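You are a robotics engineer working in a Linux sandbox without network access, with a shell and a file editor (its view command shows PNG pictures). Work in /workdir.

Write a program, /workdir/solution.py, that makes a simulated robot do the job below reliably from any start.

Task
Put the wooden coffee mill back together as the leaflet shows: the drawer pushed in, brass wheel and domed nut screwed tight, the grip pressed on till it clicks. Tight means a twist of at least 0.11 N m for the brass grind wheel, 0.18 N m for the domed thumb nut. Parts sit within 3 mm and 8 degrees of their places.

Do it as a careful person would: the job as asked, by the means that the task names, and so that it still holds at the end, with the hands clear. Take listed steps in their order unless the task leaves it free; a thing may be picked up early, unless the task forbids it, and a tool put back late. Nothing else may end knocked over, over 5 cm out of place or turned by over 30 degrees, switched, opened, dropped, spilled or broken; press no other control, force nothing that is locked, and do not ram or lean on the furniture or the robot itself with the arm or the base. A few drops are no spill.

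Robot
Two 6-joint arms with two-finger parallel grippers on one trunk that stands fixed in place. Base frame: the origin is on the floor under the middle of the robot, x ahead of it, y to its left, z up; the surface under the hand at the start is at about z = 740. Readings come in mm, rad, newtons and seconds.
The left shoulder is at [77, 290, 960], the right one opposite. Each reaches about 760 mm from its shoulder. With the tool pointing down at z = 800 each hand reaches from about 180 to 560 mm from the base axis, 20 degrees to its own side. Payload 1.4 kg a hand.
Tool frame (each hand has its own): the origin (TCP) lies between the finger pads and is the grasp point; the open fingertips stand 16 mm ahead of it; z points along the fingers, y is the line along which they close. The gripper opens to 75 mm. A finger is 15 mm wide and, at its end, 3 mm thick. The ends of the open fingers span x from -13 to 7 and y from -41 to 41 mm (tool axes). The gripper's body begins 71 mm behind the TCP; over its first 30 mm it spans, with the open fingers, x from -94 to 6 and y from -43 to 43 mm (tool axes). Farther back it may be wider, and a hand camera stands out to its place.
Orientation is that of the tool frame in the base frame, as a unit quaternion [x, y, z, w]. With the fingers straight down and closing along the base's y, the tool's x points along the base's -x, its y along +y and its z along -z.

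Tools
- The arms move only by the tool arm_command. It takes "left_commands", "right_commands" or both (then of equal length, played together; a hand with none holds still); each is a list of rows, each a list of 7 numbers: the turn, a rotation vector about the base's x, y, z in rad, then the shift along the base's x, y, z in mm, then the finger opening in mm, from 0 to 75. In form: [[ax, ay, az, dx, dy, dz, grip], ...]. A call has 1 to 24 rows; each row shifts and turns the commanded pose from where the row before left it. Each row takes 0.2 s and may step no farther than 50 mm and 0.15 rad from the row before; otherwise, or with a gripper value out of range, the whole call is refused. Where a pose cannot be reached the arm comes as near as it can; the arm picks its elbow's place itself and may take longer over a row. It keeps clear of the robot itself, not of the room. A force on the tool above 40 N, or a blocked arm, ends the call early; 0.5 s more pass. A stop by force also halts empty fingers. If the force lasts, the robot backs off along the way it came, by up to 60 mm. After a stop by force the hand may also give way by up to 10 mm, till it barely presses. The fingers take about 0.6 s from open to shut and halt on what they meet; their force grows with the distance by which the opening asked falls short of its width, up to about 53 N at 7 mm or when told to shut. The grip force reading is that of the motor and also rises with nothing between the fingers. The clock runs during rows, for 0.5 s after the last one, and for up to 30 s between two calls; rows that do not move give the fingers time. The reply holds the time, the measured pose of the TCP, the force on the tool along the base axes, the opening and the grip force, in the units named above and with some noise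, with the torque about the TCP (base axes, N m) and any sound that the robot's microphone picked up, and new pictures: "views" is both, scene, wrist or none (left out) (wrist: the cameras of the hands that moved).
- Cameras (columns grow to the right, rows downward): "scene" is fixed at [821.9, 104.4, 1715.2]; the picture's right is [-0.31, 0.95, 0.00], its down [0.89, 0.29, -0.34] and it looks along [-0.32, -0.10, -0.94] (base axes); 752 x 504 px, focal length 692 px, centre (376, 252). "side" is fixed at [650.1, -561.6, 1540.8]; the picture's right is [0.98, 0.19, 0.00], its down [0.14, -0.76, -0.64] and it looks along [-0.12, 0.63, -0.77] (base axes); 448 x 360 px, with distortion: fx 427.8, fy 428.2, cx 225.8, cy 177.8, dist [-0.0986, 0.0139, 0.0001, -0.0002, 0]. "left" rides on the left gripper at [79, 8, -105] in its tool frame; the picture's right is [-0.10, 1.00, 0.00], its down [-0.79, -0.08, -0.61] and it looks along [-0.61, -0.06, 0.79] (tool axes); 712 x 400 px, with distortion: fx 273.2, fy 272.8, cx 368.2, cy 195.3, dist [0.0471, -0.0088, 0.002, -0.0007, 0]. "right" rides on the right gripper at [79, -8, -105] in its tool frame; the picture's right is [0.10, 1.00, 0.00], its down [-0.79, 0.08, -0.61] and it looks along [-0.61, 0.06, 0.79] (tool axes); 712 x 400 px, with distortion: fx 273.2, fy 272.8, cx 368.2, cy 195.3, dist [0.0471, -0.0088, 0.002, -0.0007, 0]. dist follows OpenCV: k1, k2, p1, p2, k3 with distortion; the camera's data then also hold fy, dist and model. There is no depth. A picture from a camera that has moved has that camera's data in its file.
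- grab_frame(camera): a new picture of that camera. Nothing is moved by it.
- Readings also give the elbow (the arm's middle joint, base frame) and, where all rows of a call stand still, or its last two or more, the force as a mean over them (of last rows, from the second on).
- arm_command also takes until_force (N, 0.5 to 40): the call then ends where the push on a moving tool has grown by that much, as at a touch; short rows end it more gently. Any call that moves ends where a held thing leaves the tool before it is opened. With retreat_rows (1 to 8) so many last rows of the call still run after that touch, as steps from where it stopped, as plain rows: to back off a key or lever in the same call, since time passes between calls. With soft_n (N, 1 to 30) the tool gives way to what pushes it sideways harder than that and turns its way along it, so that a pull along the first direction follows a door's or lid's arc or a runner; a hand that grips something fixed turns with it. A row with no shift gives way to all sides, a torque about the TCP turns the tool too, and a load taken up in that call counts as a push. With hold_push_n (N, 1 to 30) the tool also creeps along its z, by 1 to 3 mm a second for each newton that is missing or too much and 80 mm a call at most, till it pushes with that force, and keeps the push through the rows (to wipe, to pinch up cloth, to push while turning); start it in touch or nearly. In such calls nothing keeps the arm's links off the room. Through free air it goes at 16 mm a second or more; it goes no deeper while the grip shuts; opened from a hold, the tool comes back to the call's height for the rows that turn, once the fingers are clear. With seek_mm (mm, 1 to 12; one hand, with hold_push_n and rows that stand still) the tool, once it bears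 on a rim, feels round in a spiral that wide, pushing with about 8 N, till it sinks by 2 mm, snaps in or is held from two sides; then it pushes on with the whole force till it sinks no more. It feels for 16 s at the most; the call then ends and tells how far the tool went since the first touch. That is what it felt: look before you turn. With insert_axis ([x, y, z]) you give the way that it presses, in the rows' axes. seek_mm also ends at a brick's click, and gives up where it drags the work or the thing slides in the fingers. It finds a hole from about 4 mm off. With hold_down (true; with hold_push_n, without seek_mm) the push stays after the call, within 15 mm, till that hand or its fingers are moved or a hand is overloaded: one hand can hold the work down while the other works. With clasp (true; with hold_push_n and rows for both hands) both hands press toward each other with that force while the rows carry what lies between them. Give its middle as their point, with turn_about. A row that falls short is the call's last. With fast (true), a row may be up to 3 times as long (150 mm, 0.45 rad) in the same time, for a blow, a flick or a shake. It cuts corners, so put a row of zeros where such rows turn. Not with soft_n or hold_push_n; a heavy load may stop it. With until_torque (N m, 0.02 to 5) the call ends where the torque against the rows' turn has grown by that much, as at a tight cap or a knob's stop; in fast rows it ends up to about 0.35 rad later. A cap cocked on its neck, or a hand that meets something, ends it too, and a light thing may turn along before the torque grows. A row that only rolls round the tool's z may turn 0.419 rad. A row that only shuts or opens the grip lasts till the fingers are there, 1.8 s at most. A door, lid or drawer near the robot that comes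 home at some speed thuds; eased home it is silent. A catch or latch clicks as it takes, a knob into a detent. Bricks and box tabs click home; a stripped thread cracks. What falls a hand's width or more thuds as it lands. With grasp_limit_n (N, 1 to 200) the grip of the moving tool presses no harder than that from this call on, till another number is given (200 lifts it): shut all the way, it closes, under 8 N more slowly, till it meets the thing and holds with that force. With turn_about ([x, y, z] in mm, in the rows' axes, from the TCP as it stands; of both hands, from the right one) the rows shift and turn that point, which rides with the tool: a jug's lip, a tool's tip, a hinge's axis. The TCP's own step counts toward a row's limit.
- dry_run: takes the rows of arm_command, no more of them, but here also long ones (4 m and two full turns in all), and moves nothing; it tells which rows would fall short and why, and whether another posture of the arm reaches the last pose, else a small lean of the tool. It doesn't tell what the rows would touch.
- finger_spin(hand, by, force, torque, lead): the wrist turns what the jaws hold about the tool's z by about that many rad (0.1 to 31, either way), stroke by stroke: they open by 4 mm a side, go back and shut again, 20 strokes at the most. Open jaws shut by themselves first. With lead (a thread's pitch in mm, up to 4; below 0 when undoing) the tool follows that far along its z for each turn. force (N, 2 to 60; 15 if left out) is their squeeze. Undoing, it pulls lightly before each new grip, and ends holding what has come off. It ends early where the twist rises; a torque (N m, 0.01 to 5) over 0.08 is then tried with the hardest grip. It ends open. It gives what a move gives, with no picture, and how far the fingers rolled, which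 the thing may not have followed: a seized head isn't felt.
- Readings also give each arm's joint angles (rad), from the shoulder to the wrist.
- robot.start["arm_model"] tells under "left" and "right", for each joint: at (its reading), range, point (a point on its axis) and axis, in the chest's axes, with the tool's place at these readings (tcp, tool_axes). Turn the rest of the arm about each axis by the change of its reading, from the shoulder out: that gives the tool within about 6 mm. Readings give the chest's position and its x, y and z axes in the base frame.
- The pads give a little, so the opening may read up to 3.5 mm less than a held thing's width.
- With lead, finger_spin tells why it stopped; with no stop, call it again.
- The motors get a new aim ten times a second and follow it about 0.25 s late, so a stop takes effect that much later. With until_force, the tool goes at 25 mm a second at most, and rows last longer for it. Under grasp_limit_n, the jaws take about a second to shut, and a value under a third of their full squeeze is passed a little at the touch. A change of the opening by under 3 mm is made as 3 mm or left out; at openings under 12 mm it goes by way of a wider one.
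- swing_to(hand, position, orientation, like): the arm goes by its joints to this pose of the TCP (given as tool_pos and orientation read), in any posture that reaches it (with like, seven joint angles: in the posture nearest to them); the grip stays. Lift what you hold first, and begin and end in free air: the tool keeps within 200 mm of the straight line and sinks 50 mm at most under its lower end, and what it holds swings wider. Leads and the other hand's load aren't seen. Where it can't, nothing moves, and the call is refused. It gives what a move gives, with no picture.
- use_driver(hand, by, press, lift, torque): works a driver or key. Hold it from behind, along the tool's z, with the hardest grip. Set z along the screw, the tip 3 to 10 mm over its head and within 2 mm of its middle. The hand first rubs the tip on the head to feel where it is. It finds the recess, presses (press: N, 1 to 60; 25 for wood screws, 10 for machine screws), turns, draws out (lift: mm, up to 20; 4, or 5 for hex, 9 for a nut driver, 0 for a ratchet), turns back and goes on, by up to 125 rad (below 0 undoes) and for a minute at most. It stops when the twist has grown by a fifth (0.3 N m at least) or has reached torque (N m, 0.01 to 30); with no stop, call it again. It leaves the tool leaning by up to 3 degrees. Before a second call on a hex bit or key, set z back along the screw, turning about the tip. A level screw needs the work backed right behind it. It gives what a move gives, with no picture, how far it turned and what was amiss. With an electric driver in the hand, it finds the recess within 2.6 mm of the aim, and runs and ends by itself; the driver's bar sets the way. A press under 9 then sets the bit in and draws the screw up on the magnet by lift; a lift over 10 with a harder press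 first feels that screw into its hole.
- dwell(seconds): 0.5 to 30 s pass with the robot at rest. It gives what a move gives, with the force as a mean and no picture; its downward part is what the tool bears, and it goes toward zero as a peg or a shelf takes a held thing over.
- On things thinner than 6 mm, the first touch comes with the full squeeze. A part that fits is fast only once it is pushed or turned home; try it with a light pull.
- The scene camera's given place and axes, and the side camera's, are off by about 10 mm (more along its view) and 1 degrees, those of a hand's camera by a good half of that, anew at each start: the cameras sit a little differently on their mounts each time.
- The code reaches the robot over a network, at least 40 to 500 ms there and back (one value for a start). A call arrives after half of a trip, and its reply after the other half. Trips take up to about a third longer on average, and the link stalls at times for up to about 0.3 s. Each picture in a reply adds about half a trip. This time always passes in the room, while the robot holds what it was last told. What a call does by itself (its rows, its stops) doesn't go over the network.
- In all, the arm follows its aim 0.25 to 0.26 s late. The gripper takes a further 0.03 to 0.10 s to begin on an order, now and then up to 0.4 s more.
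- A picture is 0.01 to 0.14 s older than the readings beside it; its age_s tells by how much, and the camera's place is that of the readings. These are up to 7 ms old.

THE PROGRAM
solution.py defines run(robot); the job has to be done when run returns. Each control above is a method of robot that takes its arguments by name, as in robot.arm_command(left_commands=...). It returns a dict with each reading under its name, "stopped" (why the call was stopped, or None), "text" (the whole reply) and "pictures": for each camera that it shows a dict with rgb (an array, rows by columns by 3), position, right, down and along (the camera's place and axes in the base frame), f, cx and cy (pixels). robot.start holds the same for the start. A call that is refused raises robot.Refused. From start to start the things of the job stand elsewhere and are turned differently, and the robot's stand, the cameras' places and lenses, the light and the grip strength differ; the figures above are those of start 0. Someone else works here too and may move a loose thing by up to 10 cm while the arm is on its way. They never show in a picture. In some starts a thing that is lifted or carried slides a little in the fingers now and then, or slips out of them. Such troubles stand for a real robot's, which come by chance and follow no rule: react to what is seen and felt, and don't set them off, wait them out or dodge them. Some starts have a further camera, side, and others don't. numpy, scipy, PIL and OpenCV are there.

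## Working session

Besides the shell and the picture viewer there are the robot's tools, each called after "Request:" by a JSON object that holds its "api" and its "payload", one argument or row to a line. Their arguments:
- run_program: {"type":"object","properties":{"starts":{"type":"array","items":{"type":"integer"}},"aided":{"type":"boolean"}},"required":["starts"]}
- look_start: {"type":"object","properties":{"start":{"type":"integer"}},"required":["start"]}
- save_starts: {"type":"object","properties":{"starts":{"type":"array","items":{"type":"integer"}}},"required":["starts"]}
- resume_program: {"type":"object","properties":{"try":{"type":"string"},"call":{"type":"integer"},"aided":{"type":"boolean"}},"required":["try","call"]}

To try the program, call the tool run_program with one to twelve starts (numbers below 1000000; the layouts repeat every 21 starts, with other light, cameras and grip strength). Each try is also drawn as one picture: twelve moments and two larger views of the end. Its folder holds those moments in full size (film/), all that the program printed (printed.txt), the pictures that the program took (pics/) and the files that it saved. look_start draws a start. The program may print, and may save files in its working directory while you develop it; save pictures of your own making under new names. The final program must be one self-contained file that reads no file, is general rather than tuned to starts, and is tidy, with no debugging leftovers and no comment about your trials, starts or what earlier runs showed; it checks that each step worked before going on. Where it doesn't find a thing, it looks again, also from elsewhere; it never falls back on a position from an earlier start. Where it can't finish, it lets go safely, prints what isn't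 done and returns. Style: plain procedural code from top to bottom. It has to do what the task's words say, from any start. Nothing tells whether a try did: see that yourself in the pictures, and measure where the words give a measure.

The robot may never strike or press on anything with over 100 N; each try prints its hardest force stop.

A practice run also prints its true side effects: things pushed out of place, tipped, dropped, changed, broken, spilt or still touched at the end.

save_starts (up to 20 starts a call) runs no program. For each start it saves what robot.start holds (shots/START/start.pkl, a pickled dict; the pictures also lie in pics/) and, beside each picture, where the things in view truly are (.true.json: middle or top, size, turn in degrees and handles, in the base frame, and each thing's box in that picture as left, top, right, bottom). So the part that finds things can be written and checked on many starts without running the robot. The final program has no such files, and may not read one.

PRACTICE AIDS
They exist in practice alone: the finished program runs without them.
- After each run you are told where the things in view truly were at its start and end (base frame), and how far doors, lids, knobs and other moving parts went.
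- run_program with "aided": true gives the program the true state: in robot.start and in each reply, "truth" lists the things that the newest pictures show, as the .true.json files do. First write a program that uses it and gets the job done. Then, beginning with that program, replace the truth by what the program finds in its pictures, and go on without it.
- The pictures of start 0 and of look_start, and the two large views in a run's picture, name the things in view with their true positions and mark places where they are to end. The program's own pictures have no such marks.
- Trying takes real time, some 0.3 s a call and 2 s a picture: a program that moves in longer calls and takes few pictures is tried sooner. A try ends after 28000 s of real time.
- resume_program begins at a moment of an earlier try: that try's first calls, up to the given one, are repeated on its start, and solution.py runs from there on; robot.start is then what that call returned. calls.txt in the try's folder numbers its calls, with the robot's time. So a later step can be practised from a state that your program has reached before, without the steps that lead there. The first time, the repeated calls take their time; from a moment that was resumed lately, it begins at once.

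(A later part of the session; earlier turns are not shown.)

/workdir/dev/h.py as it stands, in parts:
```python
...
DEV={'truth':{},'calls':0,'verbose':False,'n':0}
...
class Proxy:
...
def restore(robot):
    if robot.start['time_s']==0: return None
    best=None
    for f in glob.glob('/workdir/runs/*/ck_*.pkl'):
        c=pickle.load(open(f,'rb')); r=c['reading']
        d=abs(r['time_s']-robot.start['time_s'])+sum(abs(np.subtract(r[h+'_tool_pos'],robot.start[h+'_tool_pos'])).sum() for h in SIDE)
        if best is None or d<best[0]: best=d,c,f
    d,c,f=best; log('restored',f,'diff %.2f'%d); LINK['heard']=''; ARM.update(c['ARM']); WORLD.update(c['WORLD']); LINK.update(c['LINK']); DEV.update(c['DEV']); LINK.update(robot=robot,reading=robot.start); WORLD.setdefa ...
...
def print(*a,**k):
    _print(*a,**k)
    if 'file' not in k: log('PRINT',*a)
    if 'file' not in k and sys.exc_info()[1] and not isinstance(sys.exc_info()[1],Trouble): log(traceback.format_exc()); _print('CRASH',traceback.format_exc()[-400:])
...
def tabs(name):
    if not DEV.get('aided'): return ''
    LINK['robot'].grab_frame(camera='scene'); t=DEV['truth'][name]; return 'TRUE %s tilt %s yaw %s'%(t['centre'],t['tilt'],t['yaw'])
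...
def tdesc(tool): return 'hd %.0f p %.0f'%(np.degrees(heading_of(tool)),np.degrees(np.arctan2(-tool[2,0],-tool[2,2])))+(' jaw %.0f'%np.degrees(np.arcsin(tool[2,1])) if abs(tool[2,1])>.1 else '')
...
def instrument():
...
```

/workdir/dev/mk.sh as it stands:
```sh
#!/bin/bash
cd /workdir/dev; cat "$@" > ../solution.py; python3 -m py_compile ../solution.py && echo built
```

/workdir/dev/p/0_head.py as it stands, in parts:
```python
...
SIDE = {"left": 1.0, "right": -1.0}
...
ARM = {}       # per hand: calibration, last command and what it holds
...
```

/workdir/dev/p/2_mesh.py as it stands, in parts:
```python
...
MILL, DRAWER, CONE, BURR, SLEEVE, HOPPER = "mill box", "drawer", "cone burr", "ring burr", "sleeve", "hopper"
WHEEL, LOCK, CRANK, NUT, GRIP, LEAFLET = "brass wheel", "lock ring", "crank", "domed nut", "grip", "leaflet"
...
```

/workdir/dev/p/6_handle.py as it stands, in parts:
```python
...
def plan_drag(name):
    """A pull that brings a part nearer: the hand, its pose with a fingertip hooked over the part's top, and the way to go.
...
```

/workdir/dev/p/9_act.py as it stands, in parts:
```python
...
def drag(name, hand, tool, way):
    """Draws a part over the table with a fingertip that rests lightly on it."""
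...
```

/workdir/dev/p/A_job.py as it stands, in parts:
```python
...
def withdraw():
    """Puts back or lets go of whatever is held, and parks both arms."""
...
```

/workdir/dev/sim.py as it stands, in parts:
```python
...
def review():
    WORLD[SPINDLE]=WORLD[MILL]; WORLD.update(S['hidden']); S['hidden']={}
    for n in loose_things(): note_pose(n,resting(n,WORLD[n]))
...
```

```bash
cd /workdir/dev; cat > e26.py <<'E'
def run(robot):
    robot=Proxy(robot); done=restore(robot); DEV['aided']=True; instrument()
    for h in SIDE: ARM[h]['avoid']=np.inf
    withdraw(); review()
    for n in (NUT,NUT,GRIP,CONE,SLEEVE,DRAWER,CRANK,WHEEL,LOCK,BURR,HOPPER):
        try:
            r=plan_drag(n)
            if not r: print('none',n); continue
            print(n,r[0],tdesc(r[1]),r[2][:2],tabs(n)); drag(n,*r); print('   ->',tabs(n))
        except Exception as e:
            print('  FAIL',e,tabs(n)); withdraw(); review()
    withdraw()
E
./mk.sh p/*.py h.py e26.py
```

```text
built
```

Request:
{"api": "resume_program", "payload": {
  "try": "runs/074_start102",
  "call": 113,
  "aided": true
}}

```text
start 102: the program ran to its end; ended at 665 s after 167 calls; force stops 0; side effects: none; picture: runs/076_start102/film.png
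truly, at the start (base frame, mm): table mill box middle [455.0, 8.0, 835.0], turned 84.0 degrees; cone burr middle [606.0, -44.0, 753.0], turned 65.0 degrees; ring burr middle [450.0, -113.0, 750.0], turned 92.0 degrees; white sleeve middle [534.0, -182.0, 751.0], turned 77.0 degrees; green hopper middle [442.0, -228.0, 764.0], turned 79.0 degrees; red lock ring middle [407.0, 204.0, 744.0], turned 111.0 degrees; black crank middle [511.0, 188.0, 751.0], turned 72.0 degrees; grounds tray middle [711.0, -83.0, 759.0], turned 10.0 degrees; brass grind wheel middle [431.0, 126.0, 746.0], turned 59.0 degrees; domed thumb nut middle [705.0, 9.0, 751.0], turned 127.0 degrees; wooden crank grip middle [631.0, 97.0, 759.0], turned 76.0 degrees; leaflet middle [261.0, -10.0, 873.0], turned 90.0 degrees; leaflet middle [261.0, -620.0, 873.0], turned 90.0 degrees; blue clock rim middle [490.0, -415.0, 749.0], turned 90.0 degrees; tide clock case middle [515.0, -620.0, 760.0], turned 90.0 degrees
truly, at the end (base frame, mm): table mill box middle [454.0, 10.0, 835.0], turned 85.0 degrees; cone burr middle [578.0, -81.0, 753.0], turned 66.0 degrees; ring burr middle [437.0, -131.0, 750.0], turned 92.0 degrees; white sleeve middle [531.0, -218.0, 751.0], turned 77.0 degrees; green hopper middle [427.0, -243.0, 764.0], turned 83.0 degrees; red lock ring middle [397.0, 254.0, 744.0], turned 112.0 degrees; black crank middle [509.0, 191.0, 751.0], turned 71.0 degrees; grounds tray middle [623.0, -218.0, 759.0], turned 23.0 degrees; brass grind wheel middle [428.0, 145.0, 746.0], turned 57.0 degrees; domed thumb nut middle [642.0, 77.0, 751.0], turned 126.0 degrees; wooden crank grip middle [588.0, 286.0, 759.0], turned 92.0 degrees; blue clock rim middle [490.0, -415.0, 749.0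], turned 90.0 degrees; leaflet middle [261.0, -620.0, 873.0], turned 90.0 degrees; red clock hand middle [634.0, -393.0, 746.0], turned 160.0 degrees; tide clock case middle [515.0, -620.0, 760.0], turned 90.0 degrees; clock cell middle [644.0, -485.0, 755.0], turned 90.0 degrees
domed nut left hd -147 p 0 jaw 66 [-30.   46.1] TRUE [705.0, 9.0, 751.0] tilt 0 yaw 127.0
   -> TRUE [678.0, 49.0, 751.0] tilt 0 yaw 127.0
domed nut left hd 48 p 0 jaw -54 [-40.9  36.8] TRUE [678.0, 49.0, 751.0] tilt 0 yaw 127.0
   -> TRUE [642.0, 77.0, 751.0] tilt 0 yaw 126.0
grip left hd 27 p 0 jaw -52 [-25.  49.] TRUE [613.0, 243.0, 759.0] tilt 0 yaw 92.0
   -> TRUE [588.0, 286.0, 759.0] tilt 0 yaw 92.0
cone burr right hd -33 p 0 jaw 52 [-30.  -46.1] TRUE [606.0, -44.0, 753.0] tilt 0 yaw 65.0
   -> TRUE [578.0, -81.0, 753.0] tilt 0 yaw 66.0
sleeve right hd -3 p 0 jaw 52 [ -2.1 -39.9] TRUE [534.0, -182.0, 751.0] tilt 0 yaw 77.0
   -> TRUE [531.0, -218.0, 751.0] tilt 0 yaw 77.0
drawer right hd -42 p 0 jaw 52 [-26.8 -29.7] TRUE [650.0, -194.0, 759.0] tilt 0 yaw 21.0
   -> TRUE [623.0, -218.0, 759.0] tilt 0 yaw 23.0
crank left hd 33 p 0 jaw -52 [-21.8  33.5] TRUE [511.0, 188.0, 751.0] tilt 0 yaw 72.0
  FAIL the crank is not where it was TRUE [509.0, 191.0, 751.0] tilt 0 yaw 71.0
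brass wheel left hd 6 p 0 jaw -52 [-2.6 24.9] TRUE [431.0, 126.0, 746.0] tilt 0 yaw 59.0
   -> TRUE [428.0, 145.0, 746.0] tilt 0 yaw 57.0
lock ring left hd 12 p 0 jaw -52 [-11.4  53.8] TRUE [407.0, 204.0, 744.0] tilt 0 yaw 111.0
   -> TRUE [397.0, 254.0, 744.0] tilt 0 yaw 112.0
ring burr right hd 107 p 33 jaw -43 [-12.5 -21.7] TRUE [450.0, -113.0, 750.0] tilt 0 yaw 92.0
   -> TRUE [437.0, -131.0, 750.0] tilt 0 yaw 92.0
hopper right hd -42 p 0 jaw 52 [-16.7 -18.6] TRUE [442.0, -228.0, 764.0] tilt 0 yaw 79.0
   -> TRUE [427.0, -243.0, 764.0] tilt 0 yaw 83.0
```

```bash
cd /workdir/dev; ls; wc -l p/*.py; cat mk.sh par.sh; rm -rf p_bak76; cp -r p p_bak76
```

```text
cal4.pkl
core.py
crop.py
e1.py
e10.py
e11.py
e12.py
e13.py
e14.py
e15.py
e16.py
e17.py
e18.py
e19.py
e20.py
e21.py
e22.py
e23.py
e24.py
e25.py
e26.py
e30.py
e5.py
e6.py
e7.py
e8.py
e9.py
ed.py
fake.py
geo5.py
h.py
kin0.py
lay.py
lay2.py
lay3.py
lay4.py
lg.py
maps.py
mk.sh
o0.txt
o1.txt
o2.txt
old
p
p_bak47
p_bak50
p_bak53
p_bak54
p_bak57
p_bak58
p_bak65
p_bak72
par.sh
plot.py
seed.py
sim.py
t10.py
t11.py
t12.py
t13.py
t14.py
t15.py
t16.py
t17.py
t18.py
t19.py
t2.py
t20.py
t21.py
t22.py
t23.py
t24.py
t25.py
t26.py
t27.py
t28.py
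t29.py
t30.py
t31.py
t32.py
t33.py
t34.py
t35.py
t36.py
t37.py
t4.py
t5.py
t50.py
t51.py
t52.py
t53.py
t54.py
t55.py
t56.py
t57.py
t58.py
t59.py
t6.py
t60.py
t61.py
t62.py
t63.py
t64.py
t65.py
t66.py
t67.py
t68.py
t69.py
t7.py
t70.py
t71.py
t72.py
t73.py
t74.py
t75.py
t76.py
t77.py
t78.py
t79.py
t8.py
t80.py
t81.py
t82.py
t83.py
t84.py
t85.py
t86.py
t87.py
t88.py
t9.py
tile.py
tmp_watch.py
unused.py
x.py
    47 p/0_head.py
   156 p/1_kin.py
   168 p/2_mesh.py
   239 p/3_vision.py
   128 p/4_calib.py
   277 p/5_motion.py
   419 p/6_handle.py
   147 p/7_find.py
   132 p/8_survey.py
   496 p/9_act.py
   104 p/A_job.py
  2313 total
#!/bin/bash
cd /workdir/dev; cat "$@" > ../solution.py; python3 -m py_compile ../solution.py && echo built
#!/bin/bash
# par.sh from to mode
export OMP_NUM_THREADS=1 OPENBLAS_NUM_THREADS=1
m=$(( ($1+$2)/2 )); python3 sim.py $1 $m $3 > /tmp/o0.txt 2>&1 & python3 sim.py $m $2 $3 > /tmp/o1.txt 2>&1; wait; cat /tmp/o0.txt /tmp/o1.txt > /tmp/o_$3.txt
grep -vE "OK [0-9]+s puts [0-2] $" /tmp/o_$3.txt; echo "$(grep -c ' OK ' /tmp/o_$3.txt) of $(grep -cE ' (OK|FAIL) ' /tmp/o_$3.txt)"
```

```bash
cd /workdir/dev; cat p/6_handle.py
```

```text
# ---------------------------------------------------------------- choosing grasps

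CORNER = np.array([5.0, 0.0, 15.0])  # the lowest point of leaning fingers, in the tool's axes
# Per thing: where that corner takes it, and its width there. The mill is taken by its collar, the drawer by front and knob.
GRASP = {MILL: 86.5 * UP, DRAWER: np.array([2, -14.6, 17.5]), CONE: 15.5 * UP, BURR: 8 * UP, SLEEVE: 7 * UP, HOPPER: 41 * UP,
         WHEEL: 3 * UP, LOCK: 2 * UP, CRANK: 8.5 * UP, NUT: 3 * UP, GRIP: 19 * UP}
WIDTH = {MILL: 57, DRAWER: 29, CONE: 18, BURR: 44, SLEEVE: 16, HOPPER: 20, WHEEL: 31, LOCK: 24, CRANK: 22, NUT: 26, GRIP: 29}
# Per part: where it can be pinched however it lies, how wide it is there, and the turns that set the jaws' line there.
ACROSS, ENDWISE = np.outer(np.arange(0, 360, 30) * DEGREE, UP), np.outer([90, -90], [DEGREE, 0, 0])
SLANTED = (Rotation.from_rotvec(np.outer(np.arange(0, 360, 10), [0, DEGREE, 0])) * Rotation.from_rotvec(ACROSS[3])).as_rotvec()
PINCHES = {DRAWER: [((0, 20, 16), 52, ACROSS[3::6]), ((0, -14.6, 20.5), 29, ACROSS[::6]), ((0, 40, 16.3), 33, ENDWISE),
                    ((-13, -3.65, 32), 7.3, ACROSS[::6]), ((13, -3.65, 32), 7.3, ACROSS[::6]), ((0, -23.8, 20.5), 19.6, SLANTED)],
           HOPPER: [(8 * UP, 52, ACROSS), (45 * UP, 20, ACROSS)],
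           CONE: [(21 * UP, 18, ACROSS), (3 * UP, 30, ACROSS), (13 * UP, 26, ENDWISE)],
           CRANK: [(12.5 * UP, 22, ACROSS), (5 * UP, 22, ACROSS[::6]), (8 * UP, 16, ENDWISE),
                   (THROW + 4 * UP, 18, ACROSS), (THROW / 2 + 4 * UP, 13, ACROSS[::6])],
           **{name: [(height * UP, WIDTH[name], ACROSS), (length / 2 * UP, length, ENDWISE)] for name, height, length in
              ((BURR, 10, 20), (SLEEVE, 12, 22), (WHEEL, 7, 12), (LOCK, 5, 8), (NUT, 8, 21.5), (GRIP, 26, 37))}}
PAD_POINTS = ((2, 12), (-6, 12), (-2, 8), (-4, 2))  # x and z in the tool's axes
DRAWER_WAY = ((94, 0), (70, 0), (46, 0), (94, 35), (46, 32))  # how far out and how high the held drawer comes
FLUSH = 1.8  # a drawer that stands out by less is home
# Per part: how high its foot stands on the mill when it is just set on, and when it is home.
SET_ON = {CONE: 85.0, BURR: 85.0, SLEEVE: 111.0, HOPPER: 91.0, WHEEL: 151.0, LOCK: 153.4, CRANK: 161.5, NUT: 183.0, GRIP: 173.0}
HOME = {**SET_ON, WHEEL: 141.0, NUT: 177.0, GRIP: 169.0}
CAUGHT = 4.0  # a part that is seen so much too high has caught on an edge
SPINDLE_TOP, PIN_TOP, GRIP_HEIGHT = 190.0, 183.5, 37.2
THREAD_PITCH = {WHEEL: 1.5, NUT: 1.0}
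TWIST = {WHEEL: 0.2, NUT: 0.28}  # N m
HEADINGS, PITCHES = np.meshgrid(np.arange(0, 360, 5) * DEGREE, np.arange(25, 62, 3) * DEGREE)
STANDING = np.r_[8, 8, 0.3, 1e-3, 1e-3, 0.1]
NEARBY = np.r_[2.5, 2.5, 1.5, 1e-3, 1e-3, 0.04]
IN_HAND = np.r_[3, 3, 3, np.full(3, 3 * DEGREE)]
REACHES = (6, 5, 4, 3, 2, 1.5, 1.2)
LEAST_SHARE, FAIR_SHARE, GOOD_SHARE = 0.28, 0.45, 0.56  # of an outline, that has to lie on edges
CRANK_DROOP = pose_of(spin([0, 3.5 * DEGREE, 0]))  # till the nut holds it level
CRANK_LEAD = 4.5 * DEGREE  # the nut drags the crank round by about so much


def note_pose(name, pose):
    """Notes where a thing is; what is mounted goes along with the mill."""
    for rider in MOUNTED * (name == MILL):
        WORLD[rider] = pose @ np.linalg.inv(WORLD[MILL]) @ WORLD[rider]
    WORLD[name] = pose


def forget(name):
    WORLD.pop(name, None)
    if name in MOUNTED:
        MOUNTED.remove(name)


def note_seen(views, name, pose):
    """Notes where pictures from above show a thing; the hopper's spokes alone tell how it is turned."""
    note_pose(name, best_turn(views[:3], SPOKES, pose) if name == HOPPER else pose)


def axle_for(name):
    return PIN if name == GRIP else SPINDLE


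def turn_of(name):
    return yaw_of(np.linalg.inv(WORLD[MILL]) @ WORLD[name])


def seat_pose(name, height, turn=0.0):
    """A part's pose at some height over its seat, turned from the way the mill stands."""
    x, y = WORLD.get(axle_for(name), WORLD[MILL] @ upright(THROW))[:2, 3]
    return upright([x, y, WORLD[MILL][2, 3] + height], yaw_of(WORLD[MILL]) + turn)


def drawer_pose(mill, out, lift=0.0):
    """The drawer's pose when it is drawn out of a mill by so much."""
    return mill @ upright([0, -44.5 - out, 14 + lift])


def height_of(name):
    return WORLD[name][2, 3] - WORLD[MILL][2, 3]


def off_axis(name):
    return np.linalg.norm((WORLD[name] - seat_pose(name, 0))[:2, 3])


def tip_for(name):
    return PIN_TOP if name == GRIP else SPINDLE_TOP


def heading_of(tool):
    return np.arctan2(-tool[0, 1], tool[1, 1])


def grasp_pose(name, pose, heading, pitch):
    """The tool's pose for taking a part that stands at this pose, with the heading counted from the part's own."""
    tool = tool_pose(apply(pose, GRASP[name]), yaw_of(pose) + heading, pitch) @ upright(-CORNER)
    if name in (MILL, DRAWER):
        return tool
    # Steep pads lie mostly ahead of their corner, flat ones behind it; a round part belongs in their middle.
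    return shifted(tool, np.expand_dims(-5 / np.tan(2 * pitch), -1) * level(yaw_of(pose) + heading))


def tool_for(hand, pose):
    """The tool's pose that puts the held part at this pose."""
    return pose @ np.linalg.inv(ARM[hand]["load"][1])


def ease_of(hand, name, pose, lifts=(0, 40), but=()):
    """For each pitch and heading, how well the hand holds a thing at this pose and at some heights above it.

    It is about 140 with room all round, 100 with next to none, and below 0 where it cannot be done.
    """
    suits = {DRAWER: (HEADINGS == 0) & (PITCHES < 56 * DEGREE), HOPPER: abs(np.sin(HEADINGS)) < 0.55}.get(name, PITCHES > 0)
    tools = grasp_pose(name, pose, HEADINGS[suits], PITCHES[suits])
    balls, solids = hand_balls(WIDTH[name] + 14), solids_but(name, *but)
    room = np.min([room_for(hand, shifted(tools, lift * UP), balls, solids, False) for lift in lifts], axis=0)
    links = link_joints(hand, tools)
    ease = np.full(HEADINGS.shape, -1000.0)
    ease[suits] = (92 + 4 * np.minimum(room, 2) + 3 * np.minimum(room, 6) + np.minimum(room, 20) - 900 * (room < -2.5)
                   + 0.03 * SIDE[hand] * pose[1, 3] - 8 * (links[:, 4] ** 2 + links[:, 5] ** 2) - 60 * (PITCHES[suits] - 0.72) ** 2)
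    return ease - 30 * np.sin(HEADINGS) ** 2 * (name == HOPPER)


def can_take(name, *but):
    """Whether a part stands so that a hand can take it in the usual way, were it not for some other things."""
    return lean_of(WORLD[name]) < 0.3 and max(ease_of(hand, name, WORLD[name], but=but).max() for hand in SIDE) > 0


def choose_grasp(name, placing, turns):
    """The best way to take a thing and put it where each hand has the given ease, turned by one of some steps of heading.

    Returns how good it is, the hand, its pose for taking the thing, and the turn.
    """
    choices = []
    for hand in placing:
        taking = ease_of(hand, name, WORLD[name])
        ease = np.array([np.minimum(taking, goal) + 0.2 * np.maximum(taking, goal) for goal in
                         (np.roll(placing[hand], -turn, axis=1) for turn in turns)]) / 1.2
        turn, row, column = np.unravel_index(ease.argmax(), ease.shape)
        tool = grasp_pose(name, WORLD[name], HEADINGS[row, column], PITCHES[row, column])
        choices.append((ease.max(), hand, tool, HEADINGS[0, turns[turn]]))
    return max(choices, key=lambda choice: choice[0])


def grasp_for_seat(name):
    placing = {hand: ease_of(hand, name, seat_pose(name, SET_ON[name]), (0, tip_for(name) + 22 - SET_ON[name])) for hand in SIDE}
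    if name in TWIST:
        placing = {hand: np.min([np.roll(ease, step, axis=1) for step in range(15)], axis=0) for hand, ease in placing.items()}
    return choose_grasp(name, placing, {CRANK: [0], HOPPER: [0, 36]}.get(name, range(72)))


def loose_things():
    return [name for name in WORLD if name not in (MILL, LEAFLET, *MOUNTED)]


def footprint(name):
    """Points along the foot of a thing's outline, in its own axes."""
    points = SHAPES[name]["points"] * [1, 1, 0] + 6 * UP
    return points[np.unique(points // 8 @ [1, 99, 0], return_index=True)[1]]


def free_spot(name, needed):
    """A place on the table, away from the needed balls, to which a hand can bring a thing: that grasp and the thing's pose there."""
    spots = grid(340, 20) + [540, 0, TABLE]
    spots = spots[abs(spots[:, 0] - 540) < 150]
    turned = upright(np.zeros(3), 20 * DEGREE if name == DRAWER else yaw_of(WORLD[name]))
    needed = needed[needed[:, 2] - needed[:, 3] < TABLE + 65]
    room = np.minimum(distance_to(solids_but(name), spots[:, None] + apply(turned, footprint(name))).min(1),
                      (distance_to(solids_of(name, turned), needed[:, :3] - spots[:, None]) - needed[:, 3]).min(1, initial=99) + 15)
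    effort = np.linalg.norm(spots - WORLD[name][:3, 3], axis=1) + abs(spots[:, 0] - 560)
    merit = np.minimum(room, 60) + np.minimum(room, 25) - 0.1 * effort - 1000 * (room < 12)
    choices = []
    for k in np.argsort(-merit)[:400 if name == DRAWER else 80:2]:
        pose = shifted(turned, spots[k])
        if merit[k] > -500 and sum(choice[0] > 0 for choice in choices) < 4:
            placing = {hand: ease_of(hand, name, pose) for hand in SIDE}
            worth, hand, tool, turn = choose_grasp(name, placing, range(72) if name in ROUND else [0])
            worth += 0.3 * merit[k] + 0.5 * min(placing["right" if name == DRAWER else hand].max() - 135, 0)
            choices.append((worth, hand, tool, pose @ upright(np.zeros(3), turn)))
    if not choices or max(choice[0] for choice in choices) < 0:
        raise Trouble(f"there is no free place for the {name}")
    return max(choices, key=lambda choice: choice[0])[1:]


def pinches_of(name, step):
    """All ways to hold a part: tool poses in its own axes, in rows of pitches, each row's width and how awkward each way is."""
    pitches, points = np.arange(5, 360, step) * DEGREE, SHAPES[name]["points"][::3]
    rows = [(pose_of(spin(turn), middle) @ tool_pose(np.zeros(3), 0, pitches) @ upright([-x, 0, -z]), width, 0.3 * z)
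            for middle, width, turns in PINCHES[name] for turn in turns for x, z in PAD_POINTS]
    holds, widths, costs = (np.array(values) for values in zip(*rows))
    costs = np.repeat(costs[:, None], len(pitches), 1)
    for row, width, cost in zip(holds, widths, costs):
        x, y, z = np.moveaxis((points - row[:, None, :3, 3]) @ row[:, :3, :3], -1, 0)
        aside, back = abs(y) - width / 2, 16.5 - z
        within_hand = (back > 0) & (x < 7.5) & (x > -10 - 0.73 * back) & (aside < 10 + 0.3 * back)
        cost[(within_hand & ((aside > 1.2) | (back > 74))).any(1)] = np.inf
    return holds, widths, costs


def lowest_of(tools, balls):
    """How high over the table some balls on the tool are, at their lowest."""
    return (tools[..., 2, :3] @ balls[:, :3].T + tools[..., 2, 3:] - balls[:, 3]).min(-1) - TABLE


def room_to_pinch(hand, tools, balls, solids):
    """The least clearance at tool poses, on the way to them along the fingers, and on the way up from them."""
    room = room_for(hand, tools @ upright(-40 * UP), balls, solids, False)
    for lift in (0, 40):
        room[room > 0] = np.minimum(room[room > 0], room_for(hand, shifted(tools[room > 0], lift * UP), balls, solids, False))
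    return room


def costs_at(hand, name, poses, pinches):
    """How awkward each way to hold a part is at some poses that have the same side down: for taking it, and for putting it there."""
    (holds, widths, costs), solids = pinches, solids_but(name)
    first, putting = poses[0] @ holds, np.full((len(poses),) + costs.shape, np.inf, np.float32)
    lowest = np.zeros(costs.shape)
    for width in np.unique(widths):
        balls, rows = hand_balls(width + 14), widths == width
        lowest[rows] = lowest_of(first[rows], balls)
        usable = rows[:, None] & np.isfinite(costs) & (lowest > -3) & (first[..., 2, 2] < -0.4)
        tools = poses[:, None] @ holds[usable]
        room = room_to_pinch(hand, tools, balls, solids)
        awkward = (costs[usable] + 0.3 * np.maximum(12 - room, 0) ** 2 + 30 * abs(first[usable, 2, 1])
                   + 25 * np.maximum(link_joints(hand, tools)[..., 2] - 2.2, 0))
        putting[:, usable] = np.where(room > 0, awkward, np.inf)
    return np.where(lowest > 1, putting, np.inf), putting


def resting_places(name):
    """For each side of a part but its top: poses with that side down at the freest places of the table."""
    spots = np.r_[grid(320, 40) + [520, 0, TABLE], [apply(WORLD[name], middle_of(name))]] * [1, 1, 0]
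    spots = spots[abs(spots[:, 0] - 540) < 110]
    radius = np.linalg.norm(SHAPES[name]["points"] - middle_of(name), axis=1).max()
    room = distance_to(solids_but(name), spots + (TABLE + 6) * UP) - radius
    merit, chosen = np.minimum(room, 60) - 0.05 * np.linalg.norm(spots - WORLD[name][:3, 3], axis=1), []
    for _ in range(10):
        chosen.append(spots[merit.argmax()])
        merit -= 0.5 * np.maximum(90 - np.linalg.norm(spots - chosen[-1], axis=1), 0)
    turned = upright(np.array(chosen)[:, None], np.arange(0, 360, 20) * DEGREE).reshape(-1, 4, 4)
    places = [turned @ resting(name, upright(-middle_of(name)), down) for down in downs_of(name, 4) if down[2] < 0.9]
    points = SHAPES[name]["points"][::7]
    return [poses[[distance_to(solids_but(name), apply(pose, points)).min() > 12 for pose in poses]] for poses in places]


def plan_regrasp(name):
    """The first of one or two moves that stand a part up at a handy place: the hand, its pose, the width and where the part goes.

    The hand turns the part by changing its pitch, and may let it go a little askew, to tip the rest of the way by itself.
    """
    pinches, places, askew = pinches_of(name, 10), resting_places(name), range(-2, 3)
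    if not all(len(poses) for poses in places):
        return ()
    costs = {hand: [costs_at(hand, name, poses, pinches) for poses in places] for hand in SIDE}
    wanted = {DRAWER: 20 * DEGREE, CRANK: yaw_of(WORLD[MILL])}.get(name, yaw_of(places[0]))
    standing = 60 * np.maximum(abs(wrapped(yaw_of(places[0]) - wanted)) - 0.4, 0)
    standing += 2 * np.maximum(places[0][:, 1, 3] + 50, 0) * (name == DRAWER)
    finishing = {hand: (costs[hand][0][1] + standing[:, None, None]).min(0) for hand in SIDE}
    finishing = {hand: np.min([np.roll(cost, step, 1) + 4 * step ** 2 for step in askew], axis=0) for hand, cost in finishing.items()}
    best = (np.inf,)
    for hand in SIDE:
        taking = costs_at(hand, name, WORLD[name][None], pinches)[0][0]
        for side, poses in enumerate(places):
            onward = 80 + np.min([(costs[other][side][0] + finishing[other]).min((1, 2)) for other in SIDE], axis=0)
            onward = onward if side else np.minimum(onward, standing)
            for step in askew:
                total = np.roll(taking, step, 1) + costs[hand][side][1] + onward[:, None, None]
                place, row, pitch = np.unravel_index(total.argmin(), total.shape)
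                if total.min() + 4 * step ** 2 < best[0]:
                    taken = pinches[0][row, (pitch - step) % 36]
                    pose = touching(name, poses[place] @ pinches[0][row, pitch] @ np.linalg.inv(taken))
                    best = (total.min() + 4 * step ** 2, hand, WORLD[name] @ taken, pinches[1][row], pose)
    return best[1:]


def plan_fetch(name):
    """A short move by any pinch that gets a part out of an awkward place: the hand, its pose, the width and where the part goes."""
    holds, widths, costs = pinches_of(name, 2)
    solids, standing, best = solids_but(name), lean_of(WORLD[name]) < 0.3, (-np.inf,)
    shifts = np.multiply.outer([35, 60, 90], level(np.arange(0, 360, 20) * DEGREE)).reshape(-1, 1, 3)
    turns = np.zeros(1) if spins_freely(name, WORLD[name]) else np.arange(-60, 61, 15) * DEGREE
    for hand, width in product(SIDE, np.unique(widths)):
        balls, tools = hand_balls(width + 14), WORLD[name] @ holds[(widths == width)[:, None] & np.isfinite(costs)]
        tools = tools[(lowest_of(tools, balls) > 1.5) & (tools[:, 2, 2] < -0.25)]
        room = room_to_pinch(hand, tools, balls, solids)
        merit = 5 * np.minimum(room, 4) + np.minimum(room, 10) - (15 if name == DRAWER else 60) * abs(tools[:, 2, 1])
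        for k in [k for k in np.argsort(-merit)[:3] if room[k] > 0.5]:
            moved = shifted(swung(tools[k], tools[k, :3, 3], turns), shifts).reshape(-1, 4, 4)
            poses, spare = moved @ np.linalg.inv(tools[k]) @ WORLD[name], room_to_pinch(hand, moved, balls, solids)
            gaps = np.array([distance_to(solids, apply(pose, SHAPES[name]["points"][::9])).min() for pose in poses])
            worths = (merit[k] + 3 * np.minimum(spare, 6) + 0.5 * np.minimum(gaps, 50) - 0.2 * abs(poses[:, 0, 3] - 560)
                      - 30 * abs(yaw_of(poses) - 0.3) * (name == DRAWER and standing))
            for j in [j for j in np.argsort(-worths) if spare[j] > 1 and gaps[j] > 15][:12]:
                worth = worths[j] + 2 * max(ease_of(hand, name, poses[j]).max() if standing else 0, 80)
                if worth > best[0]:
                    best = (worth, hand, tools[k], width, poses[j])
    return best[1:]


def plan_drag(name):
    """A pull that brings a part nearer: the hand, its pose with a fingertip hooked over the part's top, and the way to go.

    Shut fingers that are rolled on their side reach farther than any grasp, as the hand's camera then clears the table.
    """
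    middle, points = apply(WORLD[name], middle_of(name)), apply(WORLD[name], SHAPES[name]["points"][::5])
    balls, solids, best = hand_balls(0), solids_but(name), (-np.inf,)
    far = np.linalg.norm(abs(middle) - ARM_ROOT) > 700
    spans = np.arange(-90, 91, 3), np.arange(52, 73, 2), (-90, -75, -60, 60, 75, 90)
    headings, pitches, rolls = (values.ravel() * DEGREE for values in np.meshgrid(*spans))
    ahead = level(headings)
    tips = middle + (((points - middle) @ ahead.T).max(0) + 3)[:, None] * ahead
    tools = tool_pose(tips, headings, pitches) @ upright(np.zeros(3), rolls) @ upright([0, 0, -15])
    tools = shifted(tools, (points[:, 2].max() - TABLE - 5 - lowest_of(tools, balls))[:, None] * UP)
    for hand, length in product(SIDE, (25, 40, 55)):
        room = np.min([room_for(hand, shifted(tools, lift * UP - along * ahead), balls, solids, False)
                       for along in (0, length) for lift in (0, 30)], axis=0)
        merit = 3 * np.minimum(room, 6) + np.minimum(room, 12) + 30 * abs(rolls) - 40 * pitches + 0.2 * length
        for k in [k for k in np.argsort(-merit) if room[k] > 2][:40:5]:
            gap = distance_to(solids, points - np.array([0.5, 1])[:, None, None] * length * ahead[k]).min()
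            pose = shifted(WORLD[name], -length * ahead[k])
            ease = max(ease_of(taker, name, pose).max() for taker in SIDE) if lean_of(pose) < 0.3 else 0
            worth = merit[k] + 0.5 * min(gap, 40) + 2 * max(ease, 80)
            if gap > 10 and (far or ease > 0) and worth > best[0]:
                best = (worth, hand, tools[k], -length * ahead[k])
    return best[1:]


def swept_by_mill(goal):
    """Points that the mill's foot, and the knob of a drawer that is in, pass on the way to a new pose."""
    foot = footprint(MILL)
    foot = np.r_[foot[abs(foot[:, :2]).max(1) > 60], np.array([[-10, -74, 25], [10, -74, 25]])[:2 * (DRAWER in MOUNTED)]]
    return np.concatenate([apply(pose, foot) for pose in between(WORLD[MILL], goal, 7)[2:]])


def knob_push(mill, solids):
    """The best way for the right hand to push the drawer home with the back of a finger: its room and its last pose."""
    headings, pitches = (values.ravel() for values in np.meshgrid(np.arange(-5, 41, 4) * DEGREE, np.arange(26, 60, 4) * DEGREE))
    tools = tool_pose(apply(drawer_pose(mill, 0), [2, -31.5, 17]), yaw_of(mill) + headings, pitches) @ upright(-CORNER)
    room = np.min([room_for("right", shifted(tools, lift * UP - out * mill[:3, 1]), hand_balls(0), solids, False)
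                   for out, lift in ((0, 0), (60, 0), (60, 30))], axis=0)
    best = (np.minimum(room, 12) - 4 * abs(headings)).argmax()
    return room[best], tools[best]


def plan_drawer():
    """A pose of the mill in which the right hand can put the drawer in, the balls of room that this needs, and what lies in them."""
    start, loose = WORLD[MILL], loose_things()
    fixed, pitches = KEEP_OUT + solids_of(LEAFLET, WORLD[LEAFLET]), PITCHES[2:11, 0]
    easy = ease_of("right", DRAWER, WORLD[DRAWER], but=(MILL, SPINDLE))[2:11, 0] > 88
    taking = np.array([grasp_pose(DRAWER, shifted(WORLD[DRAWER], lift * UP), 0, pitches) for lift in (0, 40)])
    moves = np.array([[x, y, 0, 0, 0, turn * DEGREE]
                      for x in range(-45, 61, 15) for y in range(-45, 46, 15) for turn in range(0, -76, -8)])
    efforts = 0.15 * np.linalg.norm(moves[:, :2], axis=1) + 15 * abs(moves[:, 5]) + 12 * moves.any(1)
    best = (np.inf, None, None, None)
    for move, effort in zip(moves[efforts.argsort()], np.sort(efforts)):
        if effort > best[0]:
            break
        mill = nudged(start, move)
        tools = np.array([grasp_pose(DRAWER, drawer_pose(mill, out, lift), 0, pitches) for out, lift in DRAWER_WAY])
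        if (range_left("right", link_joints("right", tools)) < 0.06).any(0).all():
            continue
        swept = swept_by_mill(mill)
        if move.any() and distance_to(fixed, swept).min() < 6:
            continue
        solids, balls = fixed + solids_of(MILL, mill) + solids_of(SPINDLE, mill), hand_balls(WIDTH[DRAWER] + 12)
        room = room_for("right", tools, balls, solids, False).min(0)
        push_room, push = knob_push(mill, solids)
        if min(room.max(), push_room) < 3:
            continue
        handy = easy & (room_for("right", taking, balls, solids, False).min(0) > 2)
        body = np.concatenate([apply(drawer_pose(mill, out), footprint(DRAWER) - 8 * UP) for out in (60, 100)])
        pushing = np.array([shifted(push, -out * mill[:3, 1]) for out in (0, 50)])
        shared = np.r_[np.c_[body, np.full(len(body), 4.0)], np.c_[swept, np.full(len(swept), 2.0)][:len(swept) * move.any()]]
        for k in np.where(room > 3)[0]:
            centres, radii = arm_balls("right", link_joints("right", np.r_[tools[:3, k], pushing]), balls)
            needed = np.r_[shared, np.c_[centres.reshape(-1, 3), np.tile(radii, 5)]]
            gaps = {name: (distance_to(solids_of(name, WORLD[name]), part[:, :3]) - part[:, 3]).min(initial=99)
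                    for name, part in ((name, needed if name != DRAWER else shared[len(body):]) for name in loose)}
            way = [name for name in loose if gaps[name] < 4 or name == DRAWER and not handy[k]]
            nearest = min((gaps[name] for name in loose if name not in way), default=99)
            cost = effort + 60 * len(way) + 2 * max(12 - min(room[k], push_room), 0) + max(12 - nearest, 0)
            if cost < best[0]:
                best = (cost, mill, needed, way)
    if best[1] is None:
        raise Trouble("the mill cannot be turned so that the drawer goes in")
    return best[1:]


def ease_in_turn(name, mill):
    """How well a part can be taken and set on when its turn has come, with the mill at some pose."""
    known = dict(WORLD)
    note_pose(MILL, mill)
    for earlier in PARTS[1:PARTS.index(name)]:
        WORLD[earlier] = seat_pose(earlier, HOME[earlier])
    ease = grasp_for_seat(name)[0]
    WORLD.clear()
    WORLD.update(known)
    return ease


def plan_rest(first):
    """A pose of the mill, near its first one, in which even the hardest part is easy to take and to set on."""
    now, away = WORLD[MILL], step_between(first, WORLD[MILL])
    moves = np.array([[x, y, 0, 0, 0, turn * DEGREE] for x, y, _ in grid(30, 15) if np.hypot(x, y) < 35 for turn in (0, -16, 16)])
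    efforts = 4 + 0.1 * np.linalg.norm(moves[:, :2], axis=1) + 8 * abs(moves[:, 5])
    choices = [(0, now)] * bool(np.hypot(*away[:2]) < 40 and abs(away[5]) < 22 * DEGREE)
    choices += [(efforts[k], nudged(first, moves[k])) for k in efforts.argsort()]
    eases, best = {name: 0 for name in loose_things() if can_take(name, MILL, SPINDLE, *PARTS)}, (-np.inf, now)
    for effort, mill in choices:
        if effort and distance_to(solids_but(MILL, *MOUNTED), swept_by_mill(mill)).min() < 5:
            continue
        merit = 112 - effort
        for name in sorted(eases, key=eases.get):
            if merit > best[0]:
                eases[name] = ease_in_turn(name, mill)
                merit = min(merit, eases[name] - effort)
        if merit > best[0]:
            best = (merit, mill)
    return best[1]
```

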